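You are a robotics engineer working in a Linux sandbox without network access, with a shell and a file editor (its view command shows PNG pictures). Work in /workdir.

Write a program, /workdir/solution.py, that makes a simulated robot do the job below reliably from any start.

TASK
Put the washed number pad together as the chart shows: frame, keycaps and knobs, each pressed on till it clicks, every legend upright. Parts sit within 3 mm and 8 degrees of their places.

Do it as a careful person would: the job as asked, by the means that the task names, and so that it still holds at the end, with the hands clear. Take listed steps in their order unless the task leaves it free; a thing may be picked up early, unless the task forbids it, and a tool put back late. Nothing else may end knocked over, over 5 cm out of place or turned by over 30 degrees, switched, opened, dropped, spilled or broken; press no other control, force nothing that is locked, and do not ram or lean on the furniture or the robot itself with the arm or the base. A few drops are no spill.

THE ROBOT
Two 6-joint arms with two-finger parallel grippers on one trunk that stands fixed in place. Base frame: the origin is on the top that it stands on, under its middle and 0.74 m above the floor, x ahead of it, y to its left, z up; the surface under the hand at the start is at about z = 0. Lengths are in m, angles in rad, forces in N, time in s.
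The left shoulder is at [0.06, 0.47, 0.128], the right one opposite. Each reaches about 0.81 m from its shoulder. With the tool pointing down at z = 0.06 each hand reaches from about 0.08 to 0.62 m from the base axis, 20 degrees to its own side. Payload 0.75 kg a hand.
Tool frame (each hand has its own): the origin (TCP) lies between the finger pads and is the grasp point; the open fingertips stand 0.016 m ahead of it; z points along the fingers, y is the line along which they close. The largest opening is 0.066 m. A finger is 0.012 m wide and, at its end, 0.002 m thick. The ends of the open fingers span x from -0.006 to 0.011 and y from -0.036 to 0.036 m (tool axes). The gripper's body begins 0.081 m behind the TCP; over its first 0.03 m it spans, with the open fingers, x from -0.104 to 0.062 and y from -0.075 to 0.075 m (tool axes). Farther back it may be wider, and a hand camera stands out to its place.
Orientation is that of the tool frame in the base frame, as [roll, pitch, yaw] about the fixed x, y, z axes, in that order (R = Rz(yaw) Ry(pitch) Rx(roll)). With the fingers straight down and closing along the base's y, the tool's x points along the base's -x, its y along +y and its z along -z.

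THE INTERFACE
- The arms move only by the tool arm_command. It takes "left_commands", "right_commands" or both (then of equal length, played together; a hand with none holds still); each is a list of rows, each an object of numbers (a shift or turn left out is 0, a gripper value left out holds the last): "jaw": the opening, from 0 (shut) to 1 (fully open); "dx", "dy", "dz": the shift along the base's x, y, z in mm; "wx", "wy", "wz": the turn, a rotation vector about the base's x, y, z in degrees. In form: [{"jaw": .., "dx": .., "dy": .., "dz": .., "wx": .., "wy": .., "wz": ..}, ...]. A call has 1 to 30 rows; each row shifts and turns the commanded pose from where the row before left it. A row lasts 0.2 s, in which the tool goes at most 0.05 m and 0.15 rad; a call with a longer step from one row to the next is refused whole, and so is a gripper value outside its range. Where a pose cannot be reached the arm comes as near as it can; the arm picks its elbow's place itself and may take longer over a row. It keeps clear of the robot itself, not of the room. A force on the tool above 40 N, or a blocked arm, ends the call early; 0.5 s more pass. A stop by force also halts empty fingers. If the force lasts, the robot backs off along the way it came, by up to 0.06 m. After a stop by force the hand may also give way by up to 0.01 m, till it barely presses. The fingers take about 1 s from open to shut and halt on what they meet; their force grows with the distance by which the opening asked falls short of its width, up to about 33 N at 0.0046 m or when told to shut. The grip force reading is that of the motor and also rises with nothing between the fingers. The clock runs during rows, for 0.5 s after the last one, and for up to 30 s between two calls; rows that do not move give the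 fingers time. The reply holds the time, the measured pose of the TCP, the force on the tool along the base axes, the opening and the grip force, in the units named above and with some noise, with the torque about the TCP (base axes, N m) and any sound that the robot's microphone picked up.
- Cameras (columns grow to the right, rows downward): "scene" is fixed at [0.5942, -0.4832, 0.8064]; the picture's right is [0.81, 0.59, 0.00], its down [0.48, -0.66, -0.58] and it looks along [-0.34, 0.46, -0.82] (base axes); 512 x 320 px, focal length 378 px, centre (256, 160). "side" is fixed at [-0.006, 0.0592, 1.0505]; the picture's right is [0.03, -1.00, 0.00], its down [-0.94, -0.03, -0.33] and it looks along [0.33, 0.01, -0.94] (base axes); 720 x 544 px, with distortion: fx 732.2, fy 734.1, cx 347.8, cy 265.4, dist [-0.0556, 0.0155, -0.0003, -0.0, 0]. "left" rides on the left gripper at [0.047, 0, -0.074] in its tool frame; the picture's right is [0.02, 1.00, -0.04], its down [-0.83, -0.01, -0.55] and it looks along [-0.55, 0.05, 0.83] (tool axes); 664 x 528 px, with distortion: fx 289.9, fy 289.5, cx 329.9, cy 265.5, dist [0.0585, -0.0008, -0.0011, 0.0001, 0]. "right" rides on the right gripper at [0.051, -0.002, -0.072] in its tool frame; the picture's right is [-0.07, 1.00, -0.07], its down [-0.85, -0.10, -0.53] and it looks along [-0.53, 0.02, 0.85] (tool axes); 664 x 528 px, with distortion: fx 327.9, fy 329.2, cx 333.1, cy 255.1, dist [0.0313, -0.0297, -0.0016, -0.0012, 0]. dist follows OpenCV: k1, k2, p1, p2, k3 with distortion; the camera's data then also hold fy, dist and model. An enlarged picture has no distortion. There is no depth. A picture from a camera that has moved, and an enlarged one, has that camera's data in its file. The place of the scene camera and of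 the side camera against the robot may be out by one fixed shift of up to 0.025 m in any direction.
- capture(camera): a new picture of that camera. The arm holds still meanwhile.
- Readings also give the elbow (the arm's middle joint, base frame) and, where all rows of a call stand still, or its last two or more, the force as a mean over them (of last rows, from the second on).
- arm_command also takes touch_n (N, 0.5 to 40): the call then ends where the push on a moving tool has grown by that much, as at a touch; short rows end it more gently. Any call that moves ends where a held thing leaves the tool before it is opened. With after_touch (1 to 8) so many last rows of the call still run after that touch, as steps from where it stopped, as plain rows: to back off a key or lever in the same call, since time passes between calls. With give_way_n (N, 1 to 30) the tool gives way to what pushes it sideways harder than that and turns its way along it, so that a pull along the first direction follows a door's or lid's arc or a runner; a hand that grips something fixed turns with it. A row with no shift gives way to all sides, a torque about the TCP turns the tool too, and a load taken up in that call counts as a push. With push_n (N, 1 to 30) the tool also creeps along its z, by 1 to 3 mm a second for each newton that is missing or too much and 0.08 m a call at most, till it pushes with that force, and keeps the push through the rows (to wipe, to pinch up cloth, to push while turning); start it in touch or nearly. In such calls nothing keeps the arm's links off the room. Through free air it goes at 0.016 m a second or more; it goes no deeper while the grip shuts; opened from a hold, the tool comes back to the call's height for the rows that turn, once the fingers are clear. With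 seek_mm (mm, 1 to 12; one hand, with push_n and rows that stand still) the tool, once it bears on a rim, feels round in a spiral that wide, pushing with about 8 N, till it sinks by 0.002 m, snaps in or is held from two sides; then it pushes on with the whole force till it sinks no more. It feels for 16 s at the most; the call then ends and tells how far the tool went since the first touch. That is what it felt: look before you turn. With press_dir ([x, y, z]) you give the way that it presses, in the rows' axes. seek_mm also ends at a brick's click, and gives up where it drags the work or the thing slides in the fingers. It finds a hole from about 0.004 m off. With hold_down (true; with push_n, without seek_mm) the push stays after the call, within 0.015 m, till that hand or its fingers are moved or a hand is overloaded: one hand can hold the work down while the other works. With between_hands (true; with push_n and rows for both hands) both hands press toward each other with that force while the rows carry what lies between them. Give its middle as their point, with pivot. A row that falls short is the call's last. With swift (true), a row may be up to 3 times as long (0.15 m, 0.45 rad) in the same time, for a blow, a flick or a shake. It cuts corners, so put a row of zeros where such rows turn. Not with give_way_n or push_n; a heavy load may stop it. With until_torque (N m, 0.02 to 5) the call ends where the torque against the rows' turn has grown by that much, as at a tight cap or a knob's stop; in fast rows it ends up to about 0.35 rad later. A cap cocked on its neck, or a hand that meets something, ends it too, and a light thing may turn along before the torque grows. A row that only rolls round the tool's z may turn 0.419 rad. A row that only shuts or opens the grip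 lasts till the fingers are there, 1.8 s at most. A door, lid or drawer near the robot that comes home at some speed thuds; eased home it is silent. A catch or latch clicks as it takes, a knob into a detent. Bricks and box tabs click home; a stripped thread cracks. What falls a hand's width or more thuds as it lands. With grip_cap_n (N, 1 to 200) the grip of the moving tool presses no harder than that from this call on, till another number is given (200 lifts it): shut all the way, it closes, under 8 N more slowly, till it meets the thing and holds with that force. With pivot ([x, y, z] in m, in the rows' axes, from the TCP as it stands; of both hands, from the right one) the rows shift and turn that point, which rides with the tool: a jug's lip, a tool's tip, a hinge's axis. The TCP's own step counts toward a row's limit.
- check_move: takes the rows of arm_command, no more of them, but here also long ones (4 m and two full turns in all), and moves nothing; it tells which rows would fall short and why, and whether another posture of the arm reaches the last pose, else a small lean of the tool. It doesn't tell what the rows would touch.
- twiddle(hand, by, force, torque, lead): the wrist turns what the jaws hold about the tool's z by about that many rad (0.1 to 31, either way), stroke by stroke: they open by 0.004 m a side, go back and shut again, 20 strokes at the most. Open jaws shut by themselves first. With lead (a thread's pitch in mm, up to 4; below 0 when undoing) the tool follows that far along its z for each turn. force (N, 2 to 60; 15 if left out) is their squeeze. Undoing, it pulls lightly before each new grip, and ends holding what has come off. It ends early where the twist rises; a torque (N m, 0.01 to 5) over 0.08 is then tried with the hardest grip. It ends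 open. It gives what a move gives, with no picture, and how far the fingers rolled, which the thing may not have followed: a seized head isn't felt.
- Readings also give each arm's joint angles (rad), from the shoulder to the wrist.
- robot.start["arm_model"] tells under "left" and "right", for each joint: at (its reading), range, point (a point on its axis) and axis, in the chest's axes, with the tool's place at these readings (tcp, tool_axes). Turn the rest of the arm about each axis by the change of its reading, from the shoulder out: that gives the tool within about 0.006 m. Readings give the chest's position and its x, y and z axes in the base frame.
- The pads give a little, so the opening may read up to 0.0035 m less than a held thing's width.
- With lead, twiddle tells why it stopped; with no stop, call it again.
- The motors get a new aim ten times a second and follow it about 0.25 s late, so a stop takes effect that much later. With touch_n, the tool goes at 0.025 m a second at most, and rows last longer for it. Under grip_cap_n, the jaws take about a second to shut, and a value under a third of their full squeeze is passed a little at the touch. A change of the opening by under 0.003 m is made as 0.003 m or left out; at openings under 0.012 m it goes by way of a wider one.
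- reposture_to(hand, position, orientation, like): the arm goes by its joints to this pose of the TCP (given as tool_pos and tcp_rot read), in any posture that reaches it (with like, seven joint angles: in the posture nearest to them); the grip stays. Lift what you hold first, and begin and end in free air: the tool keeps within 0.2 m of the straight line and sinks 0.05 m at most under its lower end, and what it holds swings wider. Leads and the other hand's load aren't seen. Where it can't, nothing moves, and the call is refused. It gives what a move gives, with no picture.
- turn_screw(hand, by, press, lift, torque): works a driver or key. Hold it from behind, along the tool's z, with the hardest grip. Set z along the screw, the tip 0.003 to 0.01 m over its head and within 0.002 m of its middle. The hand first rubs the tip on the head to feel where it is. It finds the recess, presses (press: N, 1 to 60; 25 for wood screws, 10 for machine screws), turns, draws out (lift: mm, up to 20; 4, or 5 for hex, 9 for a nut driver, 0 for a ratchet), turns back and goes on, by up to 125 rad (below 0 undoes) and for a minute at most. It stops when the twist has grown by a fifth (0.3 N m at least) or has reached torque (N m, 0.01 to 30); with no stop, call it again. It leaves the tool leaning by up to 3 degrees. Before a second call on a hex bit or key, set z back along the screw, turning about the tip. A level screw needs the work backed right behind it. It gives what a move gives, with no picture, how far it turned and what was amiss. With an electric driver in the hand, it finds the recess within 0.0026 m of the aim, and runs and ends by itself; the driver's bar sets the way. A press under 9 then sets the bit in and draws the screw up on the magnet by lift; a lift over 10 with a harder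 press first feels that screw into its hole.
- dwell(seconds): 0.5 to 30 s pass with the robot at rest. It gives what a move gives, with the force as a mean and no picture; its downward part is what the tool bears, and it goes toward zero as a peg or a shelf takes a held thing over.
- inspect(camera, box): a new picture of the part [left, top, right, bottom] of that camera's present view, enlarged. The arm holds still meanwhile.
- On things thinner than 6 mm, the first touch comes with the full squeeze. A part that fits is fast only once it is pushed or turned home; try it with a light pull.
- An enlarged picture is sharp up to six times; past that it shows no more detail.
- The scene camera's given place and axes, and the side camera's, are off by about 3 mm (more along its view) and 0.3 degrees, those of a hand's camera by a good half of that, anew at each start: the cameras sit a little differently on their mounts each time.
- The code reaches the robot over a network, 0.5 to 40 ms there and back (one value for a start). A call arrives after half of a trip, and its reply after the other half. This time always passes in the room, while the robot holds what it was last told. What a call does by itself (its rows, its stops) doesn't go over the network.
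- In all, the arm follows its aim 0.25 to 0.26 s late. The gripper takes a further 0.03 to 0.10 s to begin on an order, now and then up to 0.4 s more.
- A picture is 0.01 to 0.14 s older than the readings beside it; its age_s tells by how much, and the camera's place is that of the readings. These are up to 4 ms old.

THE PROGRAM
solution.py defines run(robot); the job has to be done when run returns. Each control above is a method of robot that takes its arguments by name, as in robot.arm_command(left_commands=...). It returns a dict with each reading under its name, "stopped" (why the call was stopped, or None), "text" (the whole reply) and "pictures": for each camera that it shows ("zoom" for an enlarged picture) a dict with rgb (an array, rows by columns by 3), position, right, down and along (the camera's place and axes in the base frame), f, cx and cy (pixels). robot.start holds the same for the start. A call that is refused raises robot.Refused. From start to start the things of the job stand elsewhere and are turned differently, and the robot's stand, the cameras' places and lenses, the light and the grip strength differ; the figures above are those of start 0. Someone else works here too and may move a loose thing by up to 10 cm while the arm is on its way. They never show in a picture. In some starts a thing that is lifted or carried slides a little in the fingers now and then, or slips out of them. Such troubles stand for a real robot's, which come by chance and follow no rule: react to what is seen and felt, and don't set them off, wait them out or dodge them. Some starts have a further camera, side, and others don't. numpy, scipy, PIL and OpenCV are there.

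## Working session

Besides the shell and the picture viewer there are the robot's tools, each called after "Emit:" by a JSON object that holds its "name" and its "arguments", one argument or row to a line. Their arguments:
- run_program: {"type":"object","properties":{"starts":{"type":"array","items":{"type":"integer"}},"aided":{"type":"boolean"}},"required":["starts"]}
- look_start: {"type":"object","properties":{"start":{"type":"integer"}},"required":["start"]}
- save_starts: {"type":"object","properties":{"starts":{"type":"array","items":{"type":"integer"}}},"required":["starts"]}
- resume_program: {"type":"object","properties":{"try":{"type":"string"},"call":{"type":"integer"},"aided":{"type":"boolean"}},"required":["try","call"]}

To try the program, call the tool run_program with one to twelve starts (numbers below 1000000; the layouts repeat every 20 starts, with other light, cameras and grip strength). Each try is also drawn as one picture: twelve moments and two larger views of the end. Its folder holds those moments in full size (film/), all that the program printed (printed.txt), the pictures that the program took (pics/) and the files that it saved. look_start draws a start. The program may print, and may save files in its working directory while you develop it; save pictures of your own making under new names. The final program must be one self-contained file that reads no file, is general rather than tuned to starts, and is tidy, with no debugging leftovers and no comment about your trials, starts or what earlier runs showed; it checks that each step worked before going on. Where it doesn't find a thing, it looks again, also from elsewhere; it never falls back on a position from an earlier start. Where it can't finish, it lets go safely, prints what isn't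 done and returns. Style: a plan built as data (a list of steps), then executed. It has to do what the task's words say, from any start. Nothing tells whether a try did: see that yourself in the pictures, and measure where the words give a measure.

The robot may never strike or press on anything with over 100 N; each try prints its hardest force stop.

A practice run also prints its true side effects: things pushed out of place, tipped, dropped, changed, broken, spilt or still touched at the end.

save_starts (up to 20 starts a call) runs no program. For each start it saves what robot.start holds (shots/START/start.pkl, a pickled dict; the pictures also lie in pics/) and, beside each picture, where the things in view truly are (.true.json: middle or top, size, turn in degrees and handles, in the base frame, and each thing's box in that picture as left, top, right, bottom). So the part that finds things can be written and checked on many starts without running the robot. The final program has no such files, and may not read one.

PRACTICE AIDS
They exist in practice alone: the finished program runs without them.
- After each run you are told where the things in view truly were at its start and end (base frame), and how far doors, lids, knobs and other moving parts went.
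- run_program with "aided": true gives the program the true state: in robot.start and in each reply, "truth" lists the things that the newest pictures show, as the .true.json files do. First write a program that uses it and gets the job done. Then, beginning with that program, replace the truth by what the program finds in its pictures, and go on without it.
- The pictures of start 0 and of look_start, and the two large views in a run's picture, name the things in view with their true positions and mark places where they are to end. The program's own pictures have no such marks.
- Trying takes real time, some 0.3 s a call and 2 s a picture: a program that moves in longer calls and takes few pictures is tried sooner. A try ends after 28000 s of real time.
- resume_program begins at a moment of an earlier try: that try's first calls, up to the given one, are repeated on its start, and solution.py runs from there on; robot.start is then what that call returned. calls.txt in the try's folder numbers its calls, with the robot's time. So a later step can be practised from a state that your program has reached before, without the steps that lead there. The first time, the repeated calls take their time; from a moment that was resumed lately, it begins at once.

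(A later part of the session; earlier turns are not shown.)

View /workdir/v/m.png

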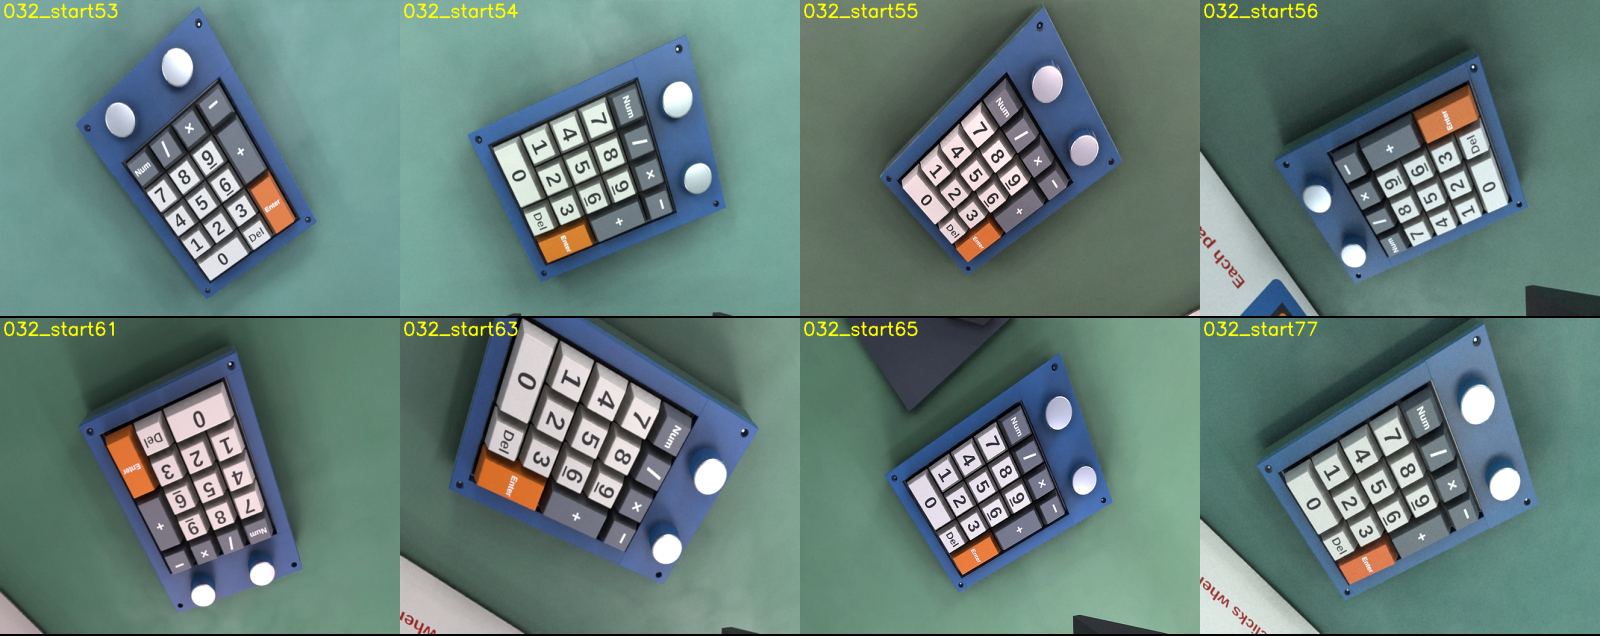

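```bash
cd /workdir; cat src/d_arm.py src/g_bench.py
```

```text
# ---------------------------------------------------------------- an arm

class Trouble(Exception):
    """A step didn't go as it should."""


# A picture that shows nothing of use may also upset the numerics.
SETBACKS = (Trouble, ValueError, IndexError, cv2.error)


class Arm:
    """An arm with its gripper and camera. Its poses are true ones: `offsets` corrects the joints' readings.

    Friction and weight let each joint trail its aim, the more the farther the arm reaches; the aims make up for that.
    """

    SAG = np.array([[0, 0.28, -0.42, 0, -0.2, 0], [0, -3.46, 0, 0, 0.4, 0]]) * DEG
    SLACK = np.array([[0.3, 0.7, 1.2, 0.3, 0.6, 0.35], [0, 3.1, -0.75, 0, -0.3, 0]]) * DEG
    MOST_DRIFT = np.array([0.35, 0.6, 0.9, 1, 0.8, 0.8]) * DEG
    STIFFNESS = 260.0

    def __init__(self, robot, name):
        self.robot, self.name, self.reading = robot, name, robot.start
        model, joints = robot.start["arm_model"][name], [0, 1, 3, 4, 5, 6]
        shoulder, elbow, wrist = np.array(model["point"])[[1, 3, 5]]
        self.shoulder = shoulder + robot.start["chest position"]
        self.links = norm(np.diff([shoulder, elbow, wrist, model["tcp"]], axis=0))
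        bend = np.arccos(unit(elbow - shoulder)[2]) - model["at"][1]
        self.limits = np.array(model["range"])[joints] + np.array([[0, bend, -bend, 0, 0, 0]]).T
        self.optics = robot.start["pictures"][name]
        axes = Rotation.from_matrix(np.transpose([self.optics[axis] for axis in ("right", "down", "along")]))
        self.lens = inv(self.read_pose()) @ pose(axes.as_matrix(), self.optics["position"])
        self.offsets, self.table_tint = np.zeros(6), np.zeros(2)
        self.aim, self.pinned, self.drift = self.read_pose(), False, np.zeros(6)
        self.snaps, self.pops, self.way_back, self.other = 0, [], [], None

    def ask(self, control, **arguments):
        """Calls the robot. Counts the snaps of parts that go home, and notes where one pops off."""
        try:
            reply = getattr(self.robot, control)(**arguments)
        except self.robot.Refused as refusal:
            raise Trouble(f"{control} was refused: {refusal}") from refusal
        heard = " ".join(line for line in reply["text"].split("\n") if "heard" in line)
        self.snaps += "snap" in heard or "click" in heard
        self.pops += [act(self.tool(), TIP)] * heard.count("pop")
        return reply

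    def pin_aim(self):
        """Makes the robot's own aim equal to ours, at the start and after a stop: rows only tell it differences."""
        self.reading = self.ask(
            "reposture_to", hand=self.name, position=self.aim[:3, 3].tolist(), like=self.read("joint angles").tolist(),
            orientation=Rotation.from_matrix(self.aim[:3, :3]).as_euler("xyz").tolist())
        self.pinned, self.drift = True, np.zeros(6)

    def read(self, what):
        return np.array(self.reading[f"{self.name}_{what}"])

    def read_pose(self):
        return pose(Rotation.from_euler("xyz", self.read("tcp_rot")).as_matrix(), self.read("tool_pos"))

    def joints(self):
        return self.ik(self.read_pose()) + self.offsets

    def tool(self):
        return self.fk(self.joints())

    def gap(self):
        return float(self.read("finger_gap"))

    def elbow_and_wrist(self, q):
        pitches = np.array([q[1], q[1] + q[2]])
        links = np.c_[np.sin(pitches), [0, 0], np.cos(pitches)] * self.links[:2, None]
        return self.shoulder + np.cumsum(links, 0) @ rz(q[0]).T

    def fk(self, q):
        R = rz(q[0]) @ rot([0, q[1] + q[2], 0]) @ rz(q[3]) @ rot([0, q[4], 0]) @ rz(q[5])
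        return pose(R, self.elbow_and_wrist(q)[1] + self.links[2] * R[:, 2])

    def ik(self, T):
        upper, fore, hand = self.links
        wrist = T[:3, 3] - hand * T[:3, 2] - self.shoulder
        heading = np.arctan2(wrist[1], wrist[0])
        elbow = np.arccos(np.clip((wrist @ wrist - upper ** 2 - fore ** 2) / (2 * upper * fore), -1, 1))
        lift = np.arctan2(norm(wrist[:2]), wrist[2]) - np.arctan2(fore * np.sin(elbow), upper + fore * np.cos(elbow))
        M = (rz(heading) @ rot([0, lift + elbow, 0])).T @ T[:3, :3]
        return np.array([heading, lift, elbow, np.arctan2(M[1, 2], M[0, 2]), np.arccos(np.clip(M[2, 2], -1, 1)),
                         np.arctan2(M[2, 1], -M[2, 0])])

    def reaches(self, q, reserve=1.0):
        inside = np.all(q > self.limits[:, 0] + 0.15 * reserve) and np.all(q < self.limits[:, 1] - 0.15 * reserve)
        return inside and q[2] > 0.36 * reserve and q[4] > 0.3 * reserve

    def rows(self, aims, split=True):
        """The rows that lead through these aims, and the aim that they end at."""
        rows, at = [], self.aim
        for aim in aims:
            step = np.r_[(aim - at)[:3, 3] / MM, rotvec(aim[:3, :3] @ at[:3, :3].T) / DEG]
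            count = split * int(max(norm(step[:3]) / 48, norm(step[3:]) / 8.4)) + 1
            step = np.round(step / count, 1)
            rows += [dict(zip(("dx", "dy", "dz", "wx", "wy", "wz"), step.tolist())) for _ in range(count)]
            at = pose(rot(step[3:] * DEG * count) @ at[:3, :3], at[:3, 3] + step[:3] * MM * count)
        return rows, at

    def accepts(self, aims):
        """Asks the robot whether it can go through these aims."""
        picks = np.unique(np.round(np.linspace(0, len(aims) - 1, 28)).astype(int))
        rows, _ = self.rows([aims[i] for i in picks], split=False)
        return "short" not in self.ask("check_move", **{self.name + "_commands": rows})["text"]

    def from_body(self, *poses):
        """The shortest level way from the arm's base or the robot's middle to one of these poses."""
        return min(((T[:3, 3] - axis) * (1 - UP) for T in poses for axis in (self.shoulder, 0)), key=norm)

    def kept_clear(self, aims):
        """Near the robot's body, shifts the aims outward till the robot accepts them."""
        way = self.from_body(aims[0], aims[-1])
        for step in np.arange(0, 13, 3) * MM if norm(way) < 0.19 else ():
            moved = [shift(*unit(way) * step) @ aim for aim in aims]
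            if self.accepts(moved):
                return moved
        return aims

    def send(self, aims, gap=None):
        rows, aim = self.rows(self.kept_clear(aims))
        if gap is not None:
            rows[0]["jaw"] = float(np.clip(gap / WIDE, 0, 1))
        for first in range(0, len(rows), 30):
            self.reading = self.ask("arm_command", **{self.name + "_commands": rows[first:first + 30]})
            if self.reading["stopped"] or "out of reach" in self.reading["text"]:
                for arm in (self, self.other):
                    arm.reading = self.reading
                    arm.aim, arm.pinned = arm.read_pose(), False
                raise Trouble(f"the {self.name} arm stopped: {self.reading['stopped'] or 'out of reach'}")
        self.aim = aim

    def lag(self):
        return self.ik(self.aim) + self.offsets - self.joints()

    def slack(self, q):
        """The least and the most by which each joint trails its aim at rest."""
        reach = np.array([1, norm((self.elbow_and_wrist(q)[1] - self.shoulder)[:2])])
        return reach @ self.SAG + self.drift + np.outer([-0.5, 0.5], reach @ self.SLACK)

    def drive(self, aims, gap=None):
        """Sends aims through free air, and learns from the joints that moved where their slack ends."""
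        before, last = self.joints(), [self.ik(aim) for aim in [self.aim] + aims][-5:]
        self.send(aims, gap)
        moved, lag, (low, high) = self.joints() - before, self.lag(), self.slack(self.joints())
        rose = np.where(len(aims) > 4, 2 * lag > low + high, moved > 0)
        sure = (abs(moved) > 0.08 * DEG) & ((last[-1] > last[0]) == rose)
        self.drift += lag - np.where(sure, np.where(rose, high, low), np.clip(lag, low, high))
        self.drift = np.clip(self.drift, -self.MOST_DRIFT, self.MOST_DRIFT)

    def aims_for(self, path):
        """The aims that lead through these joint angles, first taking up the slack of each joint that has to move."""
        at, lead, aims = self.joints(), self.lag(), []
        for q in path:
            moves, (low, high) = abs(q - at) > 0.05 * DEG, self.slack(q)
            lead = np.where(moves, np.where(q > at, high, low), np.clip(lead, low, high))
            aims += [] if aims else [at + lead]
            at = np.where(moves, q, at)
            aims.append(at + lead)
        return [self.fk(q - self.offsets) for q in aims]

    def follow(self, path, gap=None):
        self.drive(self.aims_for(path), gap)

    def travel(self, path, gap=None):
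        self.way_back = []
        way_back = [*path[::-1], self.joints()]
        self.follow(path, gap)
        self.way_back = way_back

    def straight(self, T):
        start = self.tool()
        way, turn = (T - start)[:3, 3], rotvec(T[:3, :3] @ start[:3, :3].T)
        count = int(max(norm(way) / (12 * MM), norm(turn) / (5 * DEG))) + 3
        shares = np.sin(np.arange(1, count + 1) / count * np.pi / 2)
        return [self.ik(pose(rot(turn * u) @ start[:3, :3], start[:3, 3] + way * u)) for u in shares]

    def line(self, T, gap=None):
        self.follow(self.straight(T), gap)

    def withdraw(self, T, gap=None):
        """Goes from T straight up and then back into free air."""
        self.line(above(T))
        self.line(hover(T), gap)
        if not self.pinned:
            self.line(shift(z=0.02) @ hover(T))
            self.pin_aim()

    def jacobian(self, q, point):
        return np.array([act(self.fk(q + d), point) - act(self.fk(q), point) for d in np.eye(6) * 1e-5]).T / 1e-5

    def nudge(self, way, point=TIP, height_weight=0.3):
        """Shifts a point of the tool by a few millimetres. It doesn't turn the aim, as small turns come out roughly."""
        q, lag = self.joints(), self.lag()
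        axes, (low, high) = rz(q[0]), self.slack(q)
        per_metre = np.array([self.ik(shift(*axis * 1e-4) @ self.aim) - self.ik(self.aim) for axis in axes.T]) / 1e-4
        J = self.jacobian(q, point)
        grid = np.stack(np.meshgrid(*[np.linspace(-1, 1, n) for n in (33, 21, 33)]), -1).reshape(-1, 3)
        best = np.linalg.lstsq(per_metre.T[:3], ((low + high) / 2 - lag)[:3], rcond=None)[0] + way @ axes
        for span in ([8, 6, 20], [1, 0.6, 2]):
            steps = best + grid * span * MM
            lags, cost = lag + steps @ per_metre, 1e-4 * norm(steps) ** 2
            for doubt in np.outer([-0.04, 0.04], high - low):
                moves = lags - np.clip(lags, low - doubt, high + doubt)
                cost += norm((moves @ J.T - way) * [1, 1, height_weight]) ** 2
            best = steps[cost.argmin()]
        self.drive([shift(*axes @ best * u) @ self.aim for u in (0.5, 0.8, 0.95, 1)])

    def miss(self, T, point=TIP):
        """The way from where that point of the tool is to where it would be at T."""
        return act(T, point) - act(self.tool(), point)

    def settle(self, T, sideways=0.5 * MM, height=1 * MM, point=TIP, tries=8):
        for _ in range(tries):
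            way = self.miss(T, point)
            if norm(way[:2]) < sideways and abs(way[2]) < height:
                return
            self.nudge(way, point, sideways / height)
            sideways, height = sideways * 1.1, height * 1.1
        self.pinned &= np.all(abs(self.drift) < self.MOST_DRIFT)

    def bear(self, T, force):
        """Pushes straight down with that force, at T or lower."""
        q, start = self.ik(shift(z=min(0, -self.miss(T)[2])) @ T), self.ik(self.aim)
        sinks = np.clip((self.ik(shift(z=-MM) @ self.fk(q)) - q) / (0.02 * DEG), -1, 1)
        low, high = self.slack(q)
        strain = self.jacobian(q, TIP)[2] * force / self.STIFFNESS
        goal = q - self.offsets + low + (high - low) * (1 + sinks) / 2 - strain
        self.send([self.fk(start + (goal - start) * u) for u in (0.35, 0.7, 1, 1)])

    def press(self, T, most, leeway=np.inf):
        """Goes down to T and pushes ever harder, up to that force or till something snaps; then eases off.

        It gives up where a fair push leaves it more than `leeway` over T. Returns the lowest height that it got to.
        """
        snaps, lowest = self.snaps, self.tool()[2, 3]
        try:
            self.send(self.aims_for(self.straight(T)))
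            for force in np.arange(most % 5, most + 1, 5):
                if self.snaps > snaps or (force > 12 and self.miss(T)[2] < -leeway):
                    break
                self.bear(T, force)
                lowest = self.tool()[2, 3]
            q = self.joints()
            self.send([self.fk(q - self.offsets + self.slack(q).mean(0))])
        except Trouble:
            pass
        return min(lowest, self.tool()[2, 3])

    def open_to(self, gap):
        self.send([self.aim] * 3, gap)

    def picture(self, corner, share, gap):
        """An enlarged part of the camera's view, given in shares of the whole, with fingers at that gap masked."""
        size = np.array(self.optics["rgb"].shape[1::-1])
        box = [int(v) for v in (*(size * corner), *(size * np.add(corner, share)))]
        view = View(self.ask("inspect", camera=self.name, box=box)["pictures"]["zoom"], self.tool() @ self.lens)
        view.arm, view.joints = self, self.joints() - self.offsets
        for hull in () if gap is None else finger_hulls(gap):
            view.hide(act(self.tool(), hull))
        return view

    def look(self, points, squeeze=0.0):
        """A picture enlarged round these points. `squeeze` is how far the pads give; None leaves the fingers in."""
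        size = np.array(self.optics["rgb"].shape[1::-1])
        X = act(inv(self.tool() @ self.lens), points)
        px = X[:, :2] / np.maximum(X[:, 2:], 0.01) * self.optics["f"] + [self.optics["cx"], self.optics["cy"]]
        px = np.clip(px / size, 0, [1, 0.6])
        share = np.clip(np.ptp(px, axis=0).max(), 1 / 6, 1)
        corner = np.clip((px.max(0) + px.min(0) - share) / 2, 0, 1 - share)
        return self.picture(corner, share, None if squeeze is None else self.gap() + squeeze)

    def look_round(self):
        """Three pictures side by side, of all that shows in front of the fingers."""
        return [self.picture((left, 0), 0.37, self.gap()) for left in (0, 0.315, 0.63)]

    def find_fingertips(self):
        """Corrects the camera's place on the hand by where it sees the open fingertips."""
        tool, shape = self.tool(), fingertips(self.gap())
        tips = [act(tool, [4 * MM, side * self.gap() / 2, 16 * MM]) for side in (-1, 1)]
        views = [self.look([tip + 4 * MM * UP], None) for tip in tips]
        rays = [unit(view.rays(view.project(tip) + hunt(view, shape, [tool], 5 * MM, 0.15 * MM)[0][1]))
                for view, tip in zip(views, tips)]
        across = [np.eye(3) - np.outer(ray, ray) for ray in rays]
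        way = np.linalg.solve(sum(across), sum(A @ (views[0].pose[:3, 3] - tip) for A, tip in zip(across, tips)))
        seen, share = fit(views, shape, shift(*way) @ tool, np.array([0.01] * 3 + [0.002] * 3), (10, 5, 3, 2))
        way = act(inv(tool) @ seen, TIP) - TIP
        if share < 0.5 or norm(way) > 10 * MM:
            return False
        self.lens = shift(*-way) @ self.lens
        return True


# ---------------------------------------------------------------- the bench: where things are

class Bench:
    """Both arms, the room, and what is known of the pad and the loose parts."""

    LOOKOUTS = [(0.25, 0), (0.36, 0), (0.36, -17), (0.36, -32), (0.14, 0), (0.03, 0)]

    def __init__(self, robot):
        self.arms = left, right = Arm(robot, "left"), Arm(robot, "right")
        left.other, right.other = right, left
        self.room, self.unit, self.parts = Room(), 0.97 * MM, {}
        self.parked, self.unknown = set(), []

    def move(self, arm, T, gap=None, load=()):
        """Goes to T. If there is no free way from here, it first goes back the way it came."""
        path = self.room.route(arm, T, load)
        if path is None and arm.way_back:
            arm.follow(arm.straight(arm.fk(arm.way_back[0])) + arm.way_back)
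            path, arm.way_back = self.room.route(arm, T, load), []
        if path is None:
            raise Trouble(f"the {arm.name} arm has no free way")
        arm.travel(path, gap)

    def park(self, arm):
        if arm not in self.parked:
            self.move(arm, hold([0.28, arm.shoulder[1] * 0.92, 0.22], 0), WIDE)
            self.parked.add(arm)

    def use(self, arm):
        self.park(arm.other)
        if arm in self.parked and not arm.pinned:
            arm.pin_aim()
        self.parked.discard(arm)

    def nearest(self, point):
        return min(self.arms, key=lambda arm: norm(arm.shoulder - point))

    def lookout(self, arm, x, lean, aside=0.24):
        return hold([x, np.sign(arm.shoulder[1]) * aside, 0.27], 0, lean * DEG)

    def wake(self):
        for arm in self.arms:
            arm.line(self.lookout(arm, *self.LOOKOUTS[0]), WIDE)
            arm.pin_aim()
            for aside in (0.15, 0.3, 0.2):
                if arm.find_fingertips():
                    break
                arm.line(self.lookout(arm, 0.3, 0, aside))

    def overview(self, aside=0.24):
        """Pictures of the whole table, by both arms."""
        views = []
        for arm in self.arms:
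            self.use(arm)
            own = []
            for x, lean in self.LOOKOUTS:
                self.move(arm, self.lookout(arm, x, lean, aside), WIDE)
                own += arm.look_round()
            arm.table_tint = np.median(np.vstack([tint(v.rgb[::8, ::8][v.clear[::8, ::8] > 0]) for v in own]), 0)
            views += own
        return views

    def peer(self, arm, point, distance, yaw=None, margin=0.02):
        """Brings the camera to that distance from a point, as nearly over it as the arm can. Tells whether it could."""
        self.use(arm)
        heading = np.arctan2(*(point - arm.shoulder)[1::-1])
        yaw = -arm.joints()[5] if yaw is None else yaw
        options = [(tilt + 0.3 * abs(turn), way, tilt * DEG, turn * DEG) for tilt in (0, 12, 24, 36, 48, 60)
                   for way in heading + np.arange(8 if tilt else 1) * np.pi / 4
                   for turn in (0, 25, -25, 60, -60, 120, -120, 180)]
        for _, way, tilt, turn in sorted(options):
            R = rz(way) @ rot([0, -tilt, 0]) @ rz(heading + yaw + turn - way) @ rot([0, np.pi, 0])
            T = pose(R, point) @ shift(*-arm.lens[:3, 3]) @ shift(0.14 * distance, 0, -distance)
            q = arm.ik(T)
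            if arm.reaches(q) and self.room.clearances(arm, q)[:2].min() > margin and T[0, 3] > -0.02:
                path = self.room.route(arm, T)
                if path:
                    arm.travel(path)
                    return True
        return False

    def spot_pad(self, views):
        """Finds the bare pad from above, to a centimetre or two."""
        spots = {arm: Mosaic([v for v in views if v.arm is arm], 0.025).switches() for arm in self.arms}
        middle = max(spots.values(), key=lambda spot: spot[0])[1] - 0.007 * UP
        for arm in (self.nearest(middle), self.nearest(middle).other):
            if self.peer(arm, middle, 0.33, 0, 0.04):
                pad = self.bare_pad(arm.look(middle + ring(0.12)), shift(*middle), 0.06, 180)
                if pad is not None:
                    return level(pad)
        return None

    def bare_pad(self, view, guess, radius, turn):
        """The pose of the bare pad in a view whose own pose is only roughly known, or None."""
        shape = pad_shape(self.unit)
        for factor in (1, 0.88, 1.12):
            T, _ = locate(view, shape, farther(view, guess, factor, 0), fan(turn, 5), radius, 0.05, 0.06)
            for _ in range(3):
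                T, share = fit([view], shape, T, 4 * doubts(0.06), (12, 8, 5, 3))
            if share > 0.85:
                return T
        return None

    def calibrate(self):
        """Solves views from many sides for the joints' offsets and the pad's pose and size. Tells whether it could."""
        sights, pad = [], self.room.pad
        for number, arm in enumerate(self.arms):
            guess, doubt = pad, 0.04
            for distance, yaw in ((0.26, 0), (0.2, -80), (0.17, -150), (0.15, 0), (0.17, 75), (0.2, 150)):
                if self.peer(arm, pad[:3, 3], distance, yaw * DEG, 0.04):
                    view = arm.look(act(guess, ring(0.075 + doubt, 0, (0, 0.012))))
                    seen = self.bare_pad(view, guess, doubt, 15)
                    if seen is not None:
                        sights.append((number, view.joints, inv(view.pose) @ seen))
                        guess, doubt = seen, 0.025
            if sum(sight[0] == number for sight in sights) < 2:
                return False

        def misses(x):
            truth = pad @ pose(rz(x[15]), x[12:15])
            found = [x[:12] / np.tile([0.004, 0.005, 0.005, 0.02, 0.02, 0.1], 2)]
            for number, joints, seen in sights:
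                arm = self.arms[number]
                camera = arm.fk(joints + x[6 * number:6 * number + 6]) @ arm.lens
                off = inv(truth) @ camera @ pose(seen[:3, :3], seen[:3, 3] * (1 + x[16]))
                found += [off[:3, 3] / (0.4 * MM), rotvec(off[:3, :3]) / 0.003]
            return np.concatenate(found)

        x = least_squares(misses, np.zeros(17), loss="soft_l1", x_scale="jac").x
        self.arms[0].offsets, self.arms[1].offsets = x[:6], x[6:12]
        self.unit *= 1 + x[16]
        self.room.pad = pad @ pose(rz(x[15]), x[12:15])
        self.room.table = self.room.pad[2, 3] - PLATE_HEIGHT * self.unit
        return True

    def map_room(self, views):
        mosaic = Mosaic(views, self.room.table)
        self.room.bounds, chart = mosaic.table_bounds(), mosaic.chart()
        if chart:
            self.room.chart, self.room.chart_width = chart

    def survey(self):
        for aside in (0.24, 0.15, 0.3):
            views = self.overview(aside)
            self.map_room(views)
            self.room.pad = self.spot_pad(views)
            if self.room.pad is not None and self.calibrate():
                break
        else:
            raise Trouble("the pad isn't to be seen")
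        self.calibrate()
        for view in views:
            view.pose = view.arm.fk(view.joints + view.arm.offsets) @ view.arm.lens
        self.map_room(views)
        parts = [Frame(self.unit), *(Cap(key, self.unit) for key in KEYS), *(Knob(name, self.unit) for name in SHAFTS)]
        self.parts = {part.name: part for part in parts}
        self.take_stock(views)

    def seated(self, but=None):
        return [part for part in self.parts.values() if part.seated and part is not but]

    def loose(self):
        return [part for part in self.parts.values() if not part.seated]

    def sorts(self):
        return [self.parts[name] for name in (*KEYS, "left knob")]

    def take_stock(self, views):
        """Notes where the loose parts stand, and where other small things lie, from pictures of the whole table."""
        room, frame = self.room, self.parts["frame"]
        mosaic = Mosaic(views, room.table + 8 * MM)
        allowed = (room.from_chart(mosaic.points) > 0) & (room.from_pad(mosaic.points) > 0)
        for part in self.loose():
            part.pose = None
        T = None if frame.seated else mosaic.frame(frame, allowed)
        if T is not None:
            frame.pose = shift(z=-8 * MM) @ T
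            allowed &= frame.distance(T, mosaic.points) > 2 * MM
        allowed &= (room.from_walls(mosaic.points) > -0.02) & (mosaic.points[..., 0] > -0.04)
        for arm in self.arms:
            allowed &= room.from_robot(arm, mosaic.points) > 0
        places, sightings = [place - 8 * MM * UP for place in mosaic.blobs(allowed)], []
        for place in places:
            showing = [view for view in views if view.shows(place + ring(15 * MM)).all()]
            for view in sorted(showing, key=lambda view: norm(view.pose[:3, 3] - place))[:2]:
                sighting = identify(view, place, self.sorts(), 8 * MM)
                sightings += [sighting] if sighting else []
                if sighting and sighting[0] > 0.9:
                    break
        for _, part, T in sorted(sightings, key=lambda item: -item[0]):
            self.note_part(part, T)
        self.unknown = [place for place in places if self.room_round(place[None], None) > 3 * MM and place[0] > -0.01
                        and min(room.from_chart(place), *(room.from_robot(arm, place) for arm in self.arms)) > 0.01]

    def note_part(self, part, T):
        alike = [self.parts[name] for name in SHAFTS] if part.name in SHAFTS else [part]
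        missing = [part for part in alike if part.pose is None]
        if missing and self.room_round(T[None, :3, 3], None) > 0:
            missing[0].pose = level(T)

    def room_round(self, points, but, names=None):
        """How far these points are from all parts (of these names) but one, seen from above."""
        return min([part.distance(part.pose, points).min() for part in map(self.parts.get, names or self.parts)
                    if part is not but and part.pose is not None], default=1.0)

    def examine(self, part, guesses):
        """Looks closely near these poses, noting the parts that stand there. Returns a toppled one, or None."""
        room, best = self.room, (0.3, None)
        for T in guesses:
            place, near = T[:3, 3], self.nearest(T[:3, 3])
            arm = next((arm for arm in (near, near.other) if self.peer(arm, place, 0.17)), None)
            view = arm and arm.look(place + ring(0.045))
            sighting = view and identify(view, place, self.sorts(), 15 * MM)
            if sighting:
                self.note_part(*sighting[1:])
            for toppled in part.other_faces() if view and not sighting else ():
                sureness, toppled.pose = toppled.find(view, T, 15 * MM, 180)
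                middle = toppled.pose[None, :3, 3]
                if min(*room.from_pad(middle), *room.from_chart(middle), self.room_round(middle, None)) > 0:
                    best = max(best, (sureness - norm(middle[0] - place) / 0.07, toppled), key=lambda item: item[0])
            if part.pose is not None:
                return None
            if best[0] > 0.5:
                break
        return best[1]

    def note_pad(self, pad):
        self.room.pad = pad
        for part in self.seated():
            part.pose = pad @ shift(*part.place())

    def see_pad(self, arm, part=None, radius=8 * MM, turn=4):
        """Measures the pad from where the arm is; `part` may hide some of it. Tells whether it was there."""
        view = arm.look(act(self.room.pad, ring(0.085 + radius, 0.01, (0, 0.012))))
        for solid in part.solids if part else ():
            view.hide(act(part.pose, solid + unit(solid - solid.mean(0)) * 1.5 * MM))
        pad, share = locate(view, pad_shape(self.unit, self.seated(part)), level(self.room.pad),
                            fan(turn, 4), radius, 0.04 * (turn < 30))
        if share > 0.6:
            self.note_pad(pad)
        return share > 0.6

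    def search_pad(self, arm):
        for yaw in (0, 90, -60):
            if self.peer(arm, self.room.pad[:3, 3], 0.34, yaw * DEG) and self.see_pad(arm, None, 0.12, 180):
                return
        raise Trouble("the pad isn't to be seen")
```

```bash
cd /workdir; sed -n 355,450p runs/032_start54/notes.txt | cut -c1-260; cat src/e_room.py; cat dev/d1.py dev/show.py
```

```text
[657]    held [-1.5 0.2 4.7] roll 2.55
[658]    pad True [-0.8 0.5 -0.6 -0.0 0.1 0.1] share 0.94
[660]     settle [0.8 1.1 -6.3] -> [-0.0 -0.1 0.4] [-0.2 -0.2 -0.3] 2
[662]     bear 4 [-0.2 -0.5 1.1] F [3.6 0.4 22.9]
[663]     bear 9 [-0.2 -0.5 1.1] F [5.0 0.9 23.1]
[664]     bear 14 [-0.2 -0.4 1.1] F [7.2 0.8 30.0]
[665]     bear 19 [-0.1 -0.4 1.1] F [5.9 1.4 35.3]
[666]    arm_command stopped in row 3 (left hand): the force on the tool passed its limit at 42 N (the readings are from after the stop); the commanded pose is now the measured one ['stopped in row 3 (left hand): the force on the tool passed its limit at 42 N 
[666]     pressed [-0.2 -0.6 1.1] F [-2.0 0.4 3.8] drift [-0.1 -0.0 0.2 -0.1 0.2 -0.0]
[673]    see True [-0.0 -0.0 -0.0 -0.1 0.0 0.1] share 1.00
[673]    held [-1.5 0.2 4.7] roll 2.48
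[674]    pad True [0.1 -0.5 -0.2 -0.1 -0.1 -0.1] share 0.97
[675]     settle [0.5 -0.4 -0.5] -> [0.5 -0.4 -0.5] [0.0 -0.0 -0.2] 0
[676]    see True [0.0 0.0 -0.0 -0.0 -0.0 -0.1] share 1.00
[676]    held [-1.5 0.2 4.7] roll 2.47
[677]    pad True [0.1 0.6 0.5 0.1 -0.0 0.1] share 0.93
[678]     settle [1.1 0.1 -6.5] -> [-0.1 0.2 0.2] [-0.8 0.1 0.0] 1
[680]     bear 4 [0.3 -0.5 0.8] F [-0.0 -0.1 20.8]
[681]     bear 9 [0.2 -0.5 0.7] F [0.4 1.1 20.4]
[682]     bear 14 [0.1 -0.4 0.7] F [4.8 -0.1 27.4]
[683]     bear 19 [0.1 -0.4 0.7] F [2.0 0.3 26.9]
[684]     bear 24 [0.1 -0.4 0.7] F [-0.1 -1.4 31.7]
[685]    arm_command stopped in row 4 (left hand): the force on the tool passed its limit at 40 N (the readings are from after the stop); the commanded pose is now the measured one ['stopped in row 4 (left hand): the force on the tool passed its limit at 40 N 
[685]     pressed [0.1 -0.5 0.6] F [-1.2 -0.4 4.4] drift [-0.2 0.1 -0.0 0.1 0.2 -0.0]
[687]     settle [0.0 0.0 2.2] -> [-0.2 0.4 -1.1] [-0.7 -0.0 0.0] 2
[688]    see True [-0.0 -0.0 -0.0 -0.0 0.0 0.1] share 1.00
[688]    held [-1.5 0.2 4.7] roll 2.45
[689]    pad True [0.3 0.1 -0.6 0.0 0.1 -0.0] share 0.96
[689]   on_seat True [0.1 -0.6 8.0 0.2 0.5 -0.2]
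[690]     gap 18.60 18.40
[697]    pad True [-1.3 -0.8 -0.3 -0.1 0.2 -0.2] share 0.96
[698]    see False [0.0 0.0 0.0 0.0 0.0 0.0] share 0.42
[701]    pad True [-2.5 -2.1 0.4 0.3 -0.2 -0.6] share 0.80
[704]    pad True [1.4 2.9 -0.2 0.1 -0.1 0.6] share 0.86
[705]    see False [0.0 0.0 0.0 0.0 0.0 0.0] share 0.37
[708]    pad True [1.3 -1.5 0.2 -0.3 0.3 0.0] share 0.95
[709]    see False [0.0 0.0 0.0 0.0 0.0 0.0] share 0.51
[709] !! 8 isn't on its seat
[772] stock missing ['8'] s 1.00 unknown [12.0 196.0] [0.2 375.1] [48.5 369.8] [110.6 368.6] [114.7 -573.2]
[778]     find 0.43 [-6.1 8.0 0.0 -0.0 0.0 25.6] h 17.92
[778]     find 0.41 [-2.3 2.4 -0.0 -0.0 0.0 -68.7] h 17.92
[778]     find 0.43 [-6.1 8.0 0.0 -0.0 0.0 25.6] h 17.92
[778]     find 0.34 [3.0 -4.9 0.0 0.0 0.0 21.5] h 12.05
[782]     find 0.35 [-1.0 3.5 -0.0 0.0 0.1 -45.1] h 17.92
[782]     find 0.30 [-4.1 12.4 0.0 0.0 -0.0 89.9] h 17.92
[782]     find 0.35 [-1.0 3.5 -0.0 0.0 0.1 -45.1] h 17.92
[782]     find 0.12 [-5.5 -6.0 0.0 -0.0 0.0 -45.1] h 12.05
[786]     find 0.12 [8.6 -0.4 -0.0 0.0 0.0 -90.1] h 17.92
[786]     find 0.10 [-3.0 0.4 0.0 -0.0 0.0 89.9] h 17.92
[786]     find 0.12 [8.6 -0.4 -0.0 0.0 0.0 -90.1] h 17.92
[786]     find -0.01 [5.6 -2.4 -0.0 -0.0 -0.0 -43.5] h 12.05
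[790]     find 0.19 [4.8 -2.2 0.0 -0.0 0.0 90.0] h 17.92
[790]     find 0.15 [-5.4 0.2 0.0 0.0 -0.1 44.2] h 17.92
[790]     find 0.19 [4.8 -2.2 0.0 -0.0 0.0 90.0] h 17.92
[790]     find 0.08 [9.5 -4.4 0.0 -0.0 -0.0 -30.5] h 12.05
[795] examine None False
[860] stock missing ['8'] s 1.00 unknown [48.1 243.1] [106.7 607.3] [212.8 -564.8] [312.1 -563.4] [55.0 371.2] [233.0 -573.5] [337.8 -575.9] [613.2 344.1]
[866]     find 0.04 [8.5 -13.9 0.0 -0.0 -0.0 56.7] h 17.92
[866]     find 0.30 [-15.1 8.8 -0.0 0.0 0.0 -69.0] h 17.92
[866]     find 0.30 [15.1 -8.8 -0.0 -0.0 0.0 111.0] h 17.92
[866]     find 0.14 [17.8 -12.0 0.0 0.0 0.0 -23.4] h 12.05
[870]     find 0.31 [10.8 -2.0 -0.0 0.0 0.0 -90.1] h 17.92
[870]     find 0.22 [2.7 1.9 -0.0 -0.0 0.0 89.9] h 17.92
[870]     find 0.31 [10.8 -2.0 -0.0 0.0 0.0 -90.1] h 17.92
[870]     find -0.02 [-12.6 -4.2 -0.0 -0.0 0.0 -46.2] h 12.05
[874]    arm_command stopped in row 4 (left hand): the force on the tool passed its limit at 40 N (the readings are from after the stop); the commanded pose is now the measured one ['stopped in row 4 (left hand): the force on the tool passed its limit at 40 N 
[874] !! the left arm stopped: stopped in row 4 (left hand): the force on the tool passed its limit at 40 N (the readings are from after the stop); the commanded pose is now the measured one
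[941] stock missing ['8'] s 1.00 unknown [0.5 376.4] [50.4 368.9] [111.0 368.5] [115.0 -573.6]
[947]     find 0.16 [-9.2 -4.8 0.0 -0.0 -0.0 -52.1] h 17.92
[947]     find 0.27 [-0.6 1.3 0.0 -0.0 -0.0 -89.6] h 17.92
[947]     find 0.27 [0.6 -1.3 0.0 0.0 -0.0 90.4] h 17.92
[947]     find 0.05 [-6.9 -6.0 0.0 -0.0 -0.0 44.8] h 12.05
[951]     find 0.17 [7.9 -0.9 0.0 0.0 0.0 -80.3] h 17.92
[951]     find 0.13 [-3.2 -0.4 0.0 -0.0 0.0 89.9] h 17.92
[951]     find 0.17 [7.9 -0.9 0.0 0.0 0.0 -80.3] h 17.92
[951]     find 0.05 [-7.2 -2.5 0.0 0.0 0.0 46.1] h 12.05
[955]     find 0.30 [4.0 -3.2 -0.0 0.0 -0.0 89.7] h 17.92
[955]     find 0.10 [-12.5 5.5 -0.0 -0.0 0.0 62.8] h 17.92
[955]     find 0.30 [4.0 -3.2 -0.0 0.0 -0.0 89.7] h 17.92
[955]     find 0.05 [9.3 -8.2 0.0 -0.0 -0.0 44.3] h 12.05
[960] examine None False
[1025] stock missing ['8'] s 1.00 unknown [50.3 244.1] [107.5 611.6] [208.0 -565.1] [58.0 371.6] [19.0 559.4] [229.8 -573.9] [340.0 -576.6] [612.5 343.3]
[1031]     find 0.16 [0.5 -13.9 0.0 0.0 -0.0 65.4] h 17.92
[1031]     find 0.34 [-12.7 9.7 -0.0 0.0 0.0 -68.8] h 17.92
[1031]     find 0.34 [12.7 -9.7 -0.0 -0.0 0.0 111.2] h 17.92
[1031]     find 0.25 [18.0 -13.1 0.0 0.0 0.0 -23.3] h 12.05
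[1035]     find 0.09 [-2.8 -3.5 0.0 0.0 0.0 -79.9] h 17.92
[1035]     find 0.26 [-2.4 2.5 0.0 -0.0 0.0 89.7] h 17.92
[1035]     find 0.26 [2.4 -2.5 0.0 0.0 0.0 -90.3] h 17.92
[1035]     find 0.07 [-4.9 -2.7 -0.0 -0.0 0.0 -43.9] h 12.05
[1039]    arm_command stopped in row 4 (left hand): the force on the tool passed its limit at 40 N (the readings are from after the stop); the commanded pose is now the measured one ['stopped in row 4 (left hand): the force on the tool passed its limit at 40 N
[1039] !! the left arm stopped: stopped in row 4 (left hand): the force on the tool passed its limit at 40 N (the readings are from after the stop); the commanded pose is now the measured one
[1106] stock missing ['8'] s 1.00 unknown [103.7 367.5] [114.1 -573.4]
[1112]     find 0.08 [-2.8 -3.3 0.0 0.0 0.0 -53.1] h 17.92
[1112]     find 0.20 [-7.6 -0.0 -0.0 -0.0 -0.0 -89.3] h 17.92
[1112]     find 0.20 [7.6 0.0 -0.0 0.0 -0.0 90.7] h 17.92
# ---------------------------------------------------------------- keeping clear

class Room:
    """What stands in the arms' way: the chart, the walls, the camera pole, the arms' own bases, and the pad."""

    POLE = np.array([0.02, 0.0])
    CHART_SLOPE = 60 * DEG
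    WAYS = ring(1, n=72)[np.r_[0:4, 50:72]]

    def __init__(self):
        self.table = 0.0
        self.chart, self.chart_width = None, 0.0
        self.bounds = np.ones(len(self.WAYS))
        self.pad = None

    def from_chart(self, points):
        if self.chart is None:
            return np.ones(points.shape[:-1])
        x, y, z = np.moveaxis(act(inv(self.chart), points), -1, 0)
        sides = np.array([z * np.cos(self.CHART_SLOPE) - x * np.sin(self.CHART_SLOPE),
                          abs(y) - self.chart_width / 2, z - 0.63 * self.chart_width])
        return sides.max(0)

    def from_walls(self, points):
        """Walls may stand beyond the table, ahead and to the right; a sill may jut out over its far edge."""
        return (self.bounds - 0.05 * self.WAYS[:, 0] - points @ self.WAYS.T).min(-1)

    def from_robot(self, arm, points):
        def from_post(middle, radius, height):
            return np.maximum(norm(points[..., :2] - middle) - radius, points[..., 2] - height)

        leaning = self.POLE - np.maximum(points[..., 2:] - 0.1, 0) * [0.2, 0]
        return np.min([from_post(self.POLE, 0.045, 0.11), from_post(leaning, 0.03, 1),
                       from_post(arm.shoulder[:2], 0.075, 0.17)], 0)

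    def from_pad(self, points):
        if self.pad is None:
            return np.ones(points.shape[:-1])
        return (abs(act(inv(self.pad), points) - [0, 0.012, -0.03]) - [0.05, 0.07, 0.05]).max(-1)

    def clearances(self, arm, q, load=()):
        """How far hand, forearm and load (points in the tool frame) are from furniture, the robot and the pad."""
        points = act(arm.fk(q), np.vstack([HAND, *load]))
        forearm = np.linspace(*arm.elbow_and_wrist(q), 6)
        furniture = np.r_[self.from_chart(points), self.from_chart(forearm) - 0.04, self.from_walls(points)].min()
        return np.array([furniture, self.from_robot(arm, points).min(), self.from_pad(points).min()])

    def routes(self, arm, start, goal, load=()):
        """Yields free paths between two postures: round the shoulder, with ever larger detours."""
        def polar(q):
            x, y, z = act(arm.fk(q), TIP) - arm.shoulder
            return np.array([q[0] + wrap(np.arctan2(y, x) - q[0]), np.hypot(x, y), z])

        def along(u, detour):
            heading, radius, z = a + (b - a) * u
            out, up, ahead = np.array(detour) * np.sin(np.pi * min(2 * u, 2 - 2 * u, 0.5))
            R = arm.fk(start + (goal - start) * u)[:3, :3]
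            return pose(R, arm.shoulder + rz(heading) @ [radius + out, 0, z] + [ahead, 0, up]) @ shift(*-TIP)

        a, b = polar(start), polar(goal)
        ends = np.minimum(self.clearances(arm, start, load), self.clearances(arm, goal, load))
        wanted = np.minimum(ends - 2 * MM, [0.03, 0.025, 0.008])
        detours = itertools.product((0, -0.03, -0.07, -0.12, -0.2, 0.04, 0.1), (0, 0.02, 0.05, 0.1, 0.2), (0, 0.1, 0.2))
        shares = np.linspace(0, 1, 33)
        for detour in sorted(detours, key=lambda detour: np.abs(detour) @ [1, 2, 1.5]):
            postures = (arm.ik(along(u, detour)) for u in shares[1:-1])
            if all(arm.reaches(q, 0.5) and np.all(self.clearances(arm, q, load) > wanted) for q in postures):
                poses = [along(u, detour) for u in shares]
                rows = np.cumsum([0] + [max(norm((B - A)[:3, 3]) / 0.036, norm(rotvec(B[:3, :3] @ A[:3, :3].T)) / 0.13)
                                        for A, B in zip(poses, poses[1:])])
                count = int(rows[-1]) + 1
                stops = np.r_[np.arange(1, count), count - np.array([0.4, 0.1, 0])] * rows[-1] / count
                yield [arm.ik(along(u, detour)) for u in np.interp(stops, rows, shares)]

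    def route(self, arm, T, load=(), then=()):
        """The first free path to T that the robot itself accepts, also with the poses that are to follow."""
        for _, path in zip(range(4), self.routes(arm, arm.joints(), arm.ik(T), load)):
            if arm.accepts([arm.fk(q - arm.offsets) for q in path + [arm.ik(after) for after in then]]):
                return path
        return None


from t import *
class R: pass
def arms(run):
    D=load(run); r=R(); r.start=dict(D['start']); n=int(run.split('start')[1])%20
    r.start['pictures']=pickle.load(open(f'/workdir/shots/{n}/start.pkl','rb'))['pictures']
    return D,{a:Arm(r,a) for a in('left','right')}
def table(run):
    D,A=arms(run); out={a:[] for a in A}
    for e in D['log']:
        for a,arm in A.items():
            if e['name']=='reposture_to' and e['args']['hand']==a:
                arm.aim=pose(Rotation.from_euler('xyz',e['args']['orientation']).as_matrix(),e['args']['position']); arm.reading=e['read']
            if e['name']=='arm_command' and a+'_commands' in e['args']:
                q0=arm.joints(); Q=[arm.ik(arm.aim)]
                for r in e['args'][a+'_commands']:
                    arm.aim=pose(rot(np.array([r['wx'],r['wy'],r['wz']])*DEG)@arm.aim[:3,:3],arm.aim[:3,3]+np.array([r['dx'],r['dy'],r['dz']])*MM); Q.append(arm.ik(arm.aim))
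                arm.reading=e['read']
                if e['read']['stopped']: arm.aim=arm.read_pose(); continue
                out[a].append(dict(n=e['n'],q=arm.joints(),dq=arm.joints()-q0,lag=arm.lag(),Q=np.array(Q),F=arm.read('wrist_force'),p=arm.read('tool_pos'),tag=e['tag'],arm=arm))
    return out
if __name__=='__main__':
    T=table(sys.argv[1])
    np.set_printoptions(precision=2,formatter={'float':lambda v:'%6.2f'%v})
    for r in T[sys.argv[2]]:
        if int(sys.argv[3])<=r['n']<=int(sys.argv[4]): print('%4d'%r['n'],'%2d'%len(r['Q']),np.round(r['q'][1:3]/DEG).astype(int),'dq',r['dq'][:5]/DEG,'lag',r['lag']/DEG,'Fz %.0f'%r['F'][2],'z %.0f'%(r['p'][2]/MM))
from t import *
# show.py RUN COLS WIDTH n n n ...  (n with suffix r = raw)
D=load(sys.argv[1]); E={e['n']:e for e in D['log']}; L=[]
for a in sys.argv[4:]:
    n=int(a.rstrip('r'))
    while 'p' not in E[n]: n-=1
    e=E[n]; v=mkview(e['p'],e.get('pose')); items=[]
    if e.get('fits') and not a.endswith('r'):
        v.clear=np.frombuffer(zlib.decompress(e['clear']),np.uint8).reshape(v.clear.shape); last={}
        for d,T,sh in e['fits']:
            S=Shape(); S.__dict__.update(d); k=len(S.ends)
            if k not in last or sh>last[k][2]-.05: last[k]=(S,T,sh)
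        items=[x[:2] for x in last.values()]
    im=draw(v,items,min(2.2,230/np.percentile(v.rgb,98))); cv2.putText(im,str(n),(5,28),0,1,(0,255,255),2); L.append(im)
w=int(sys.argv[3]); mont(L,int(sys.argv[2]),'/workdir/v/m.png',w,int(w*528/664))
```

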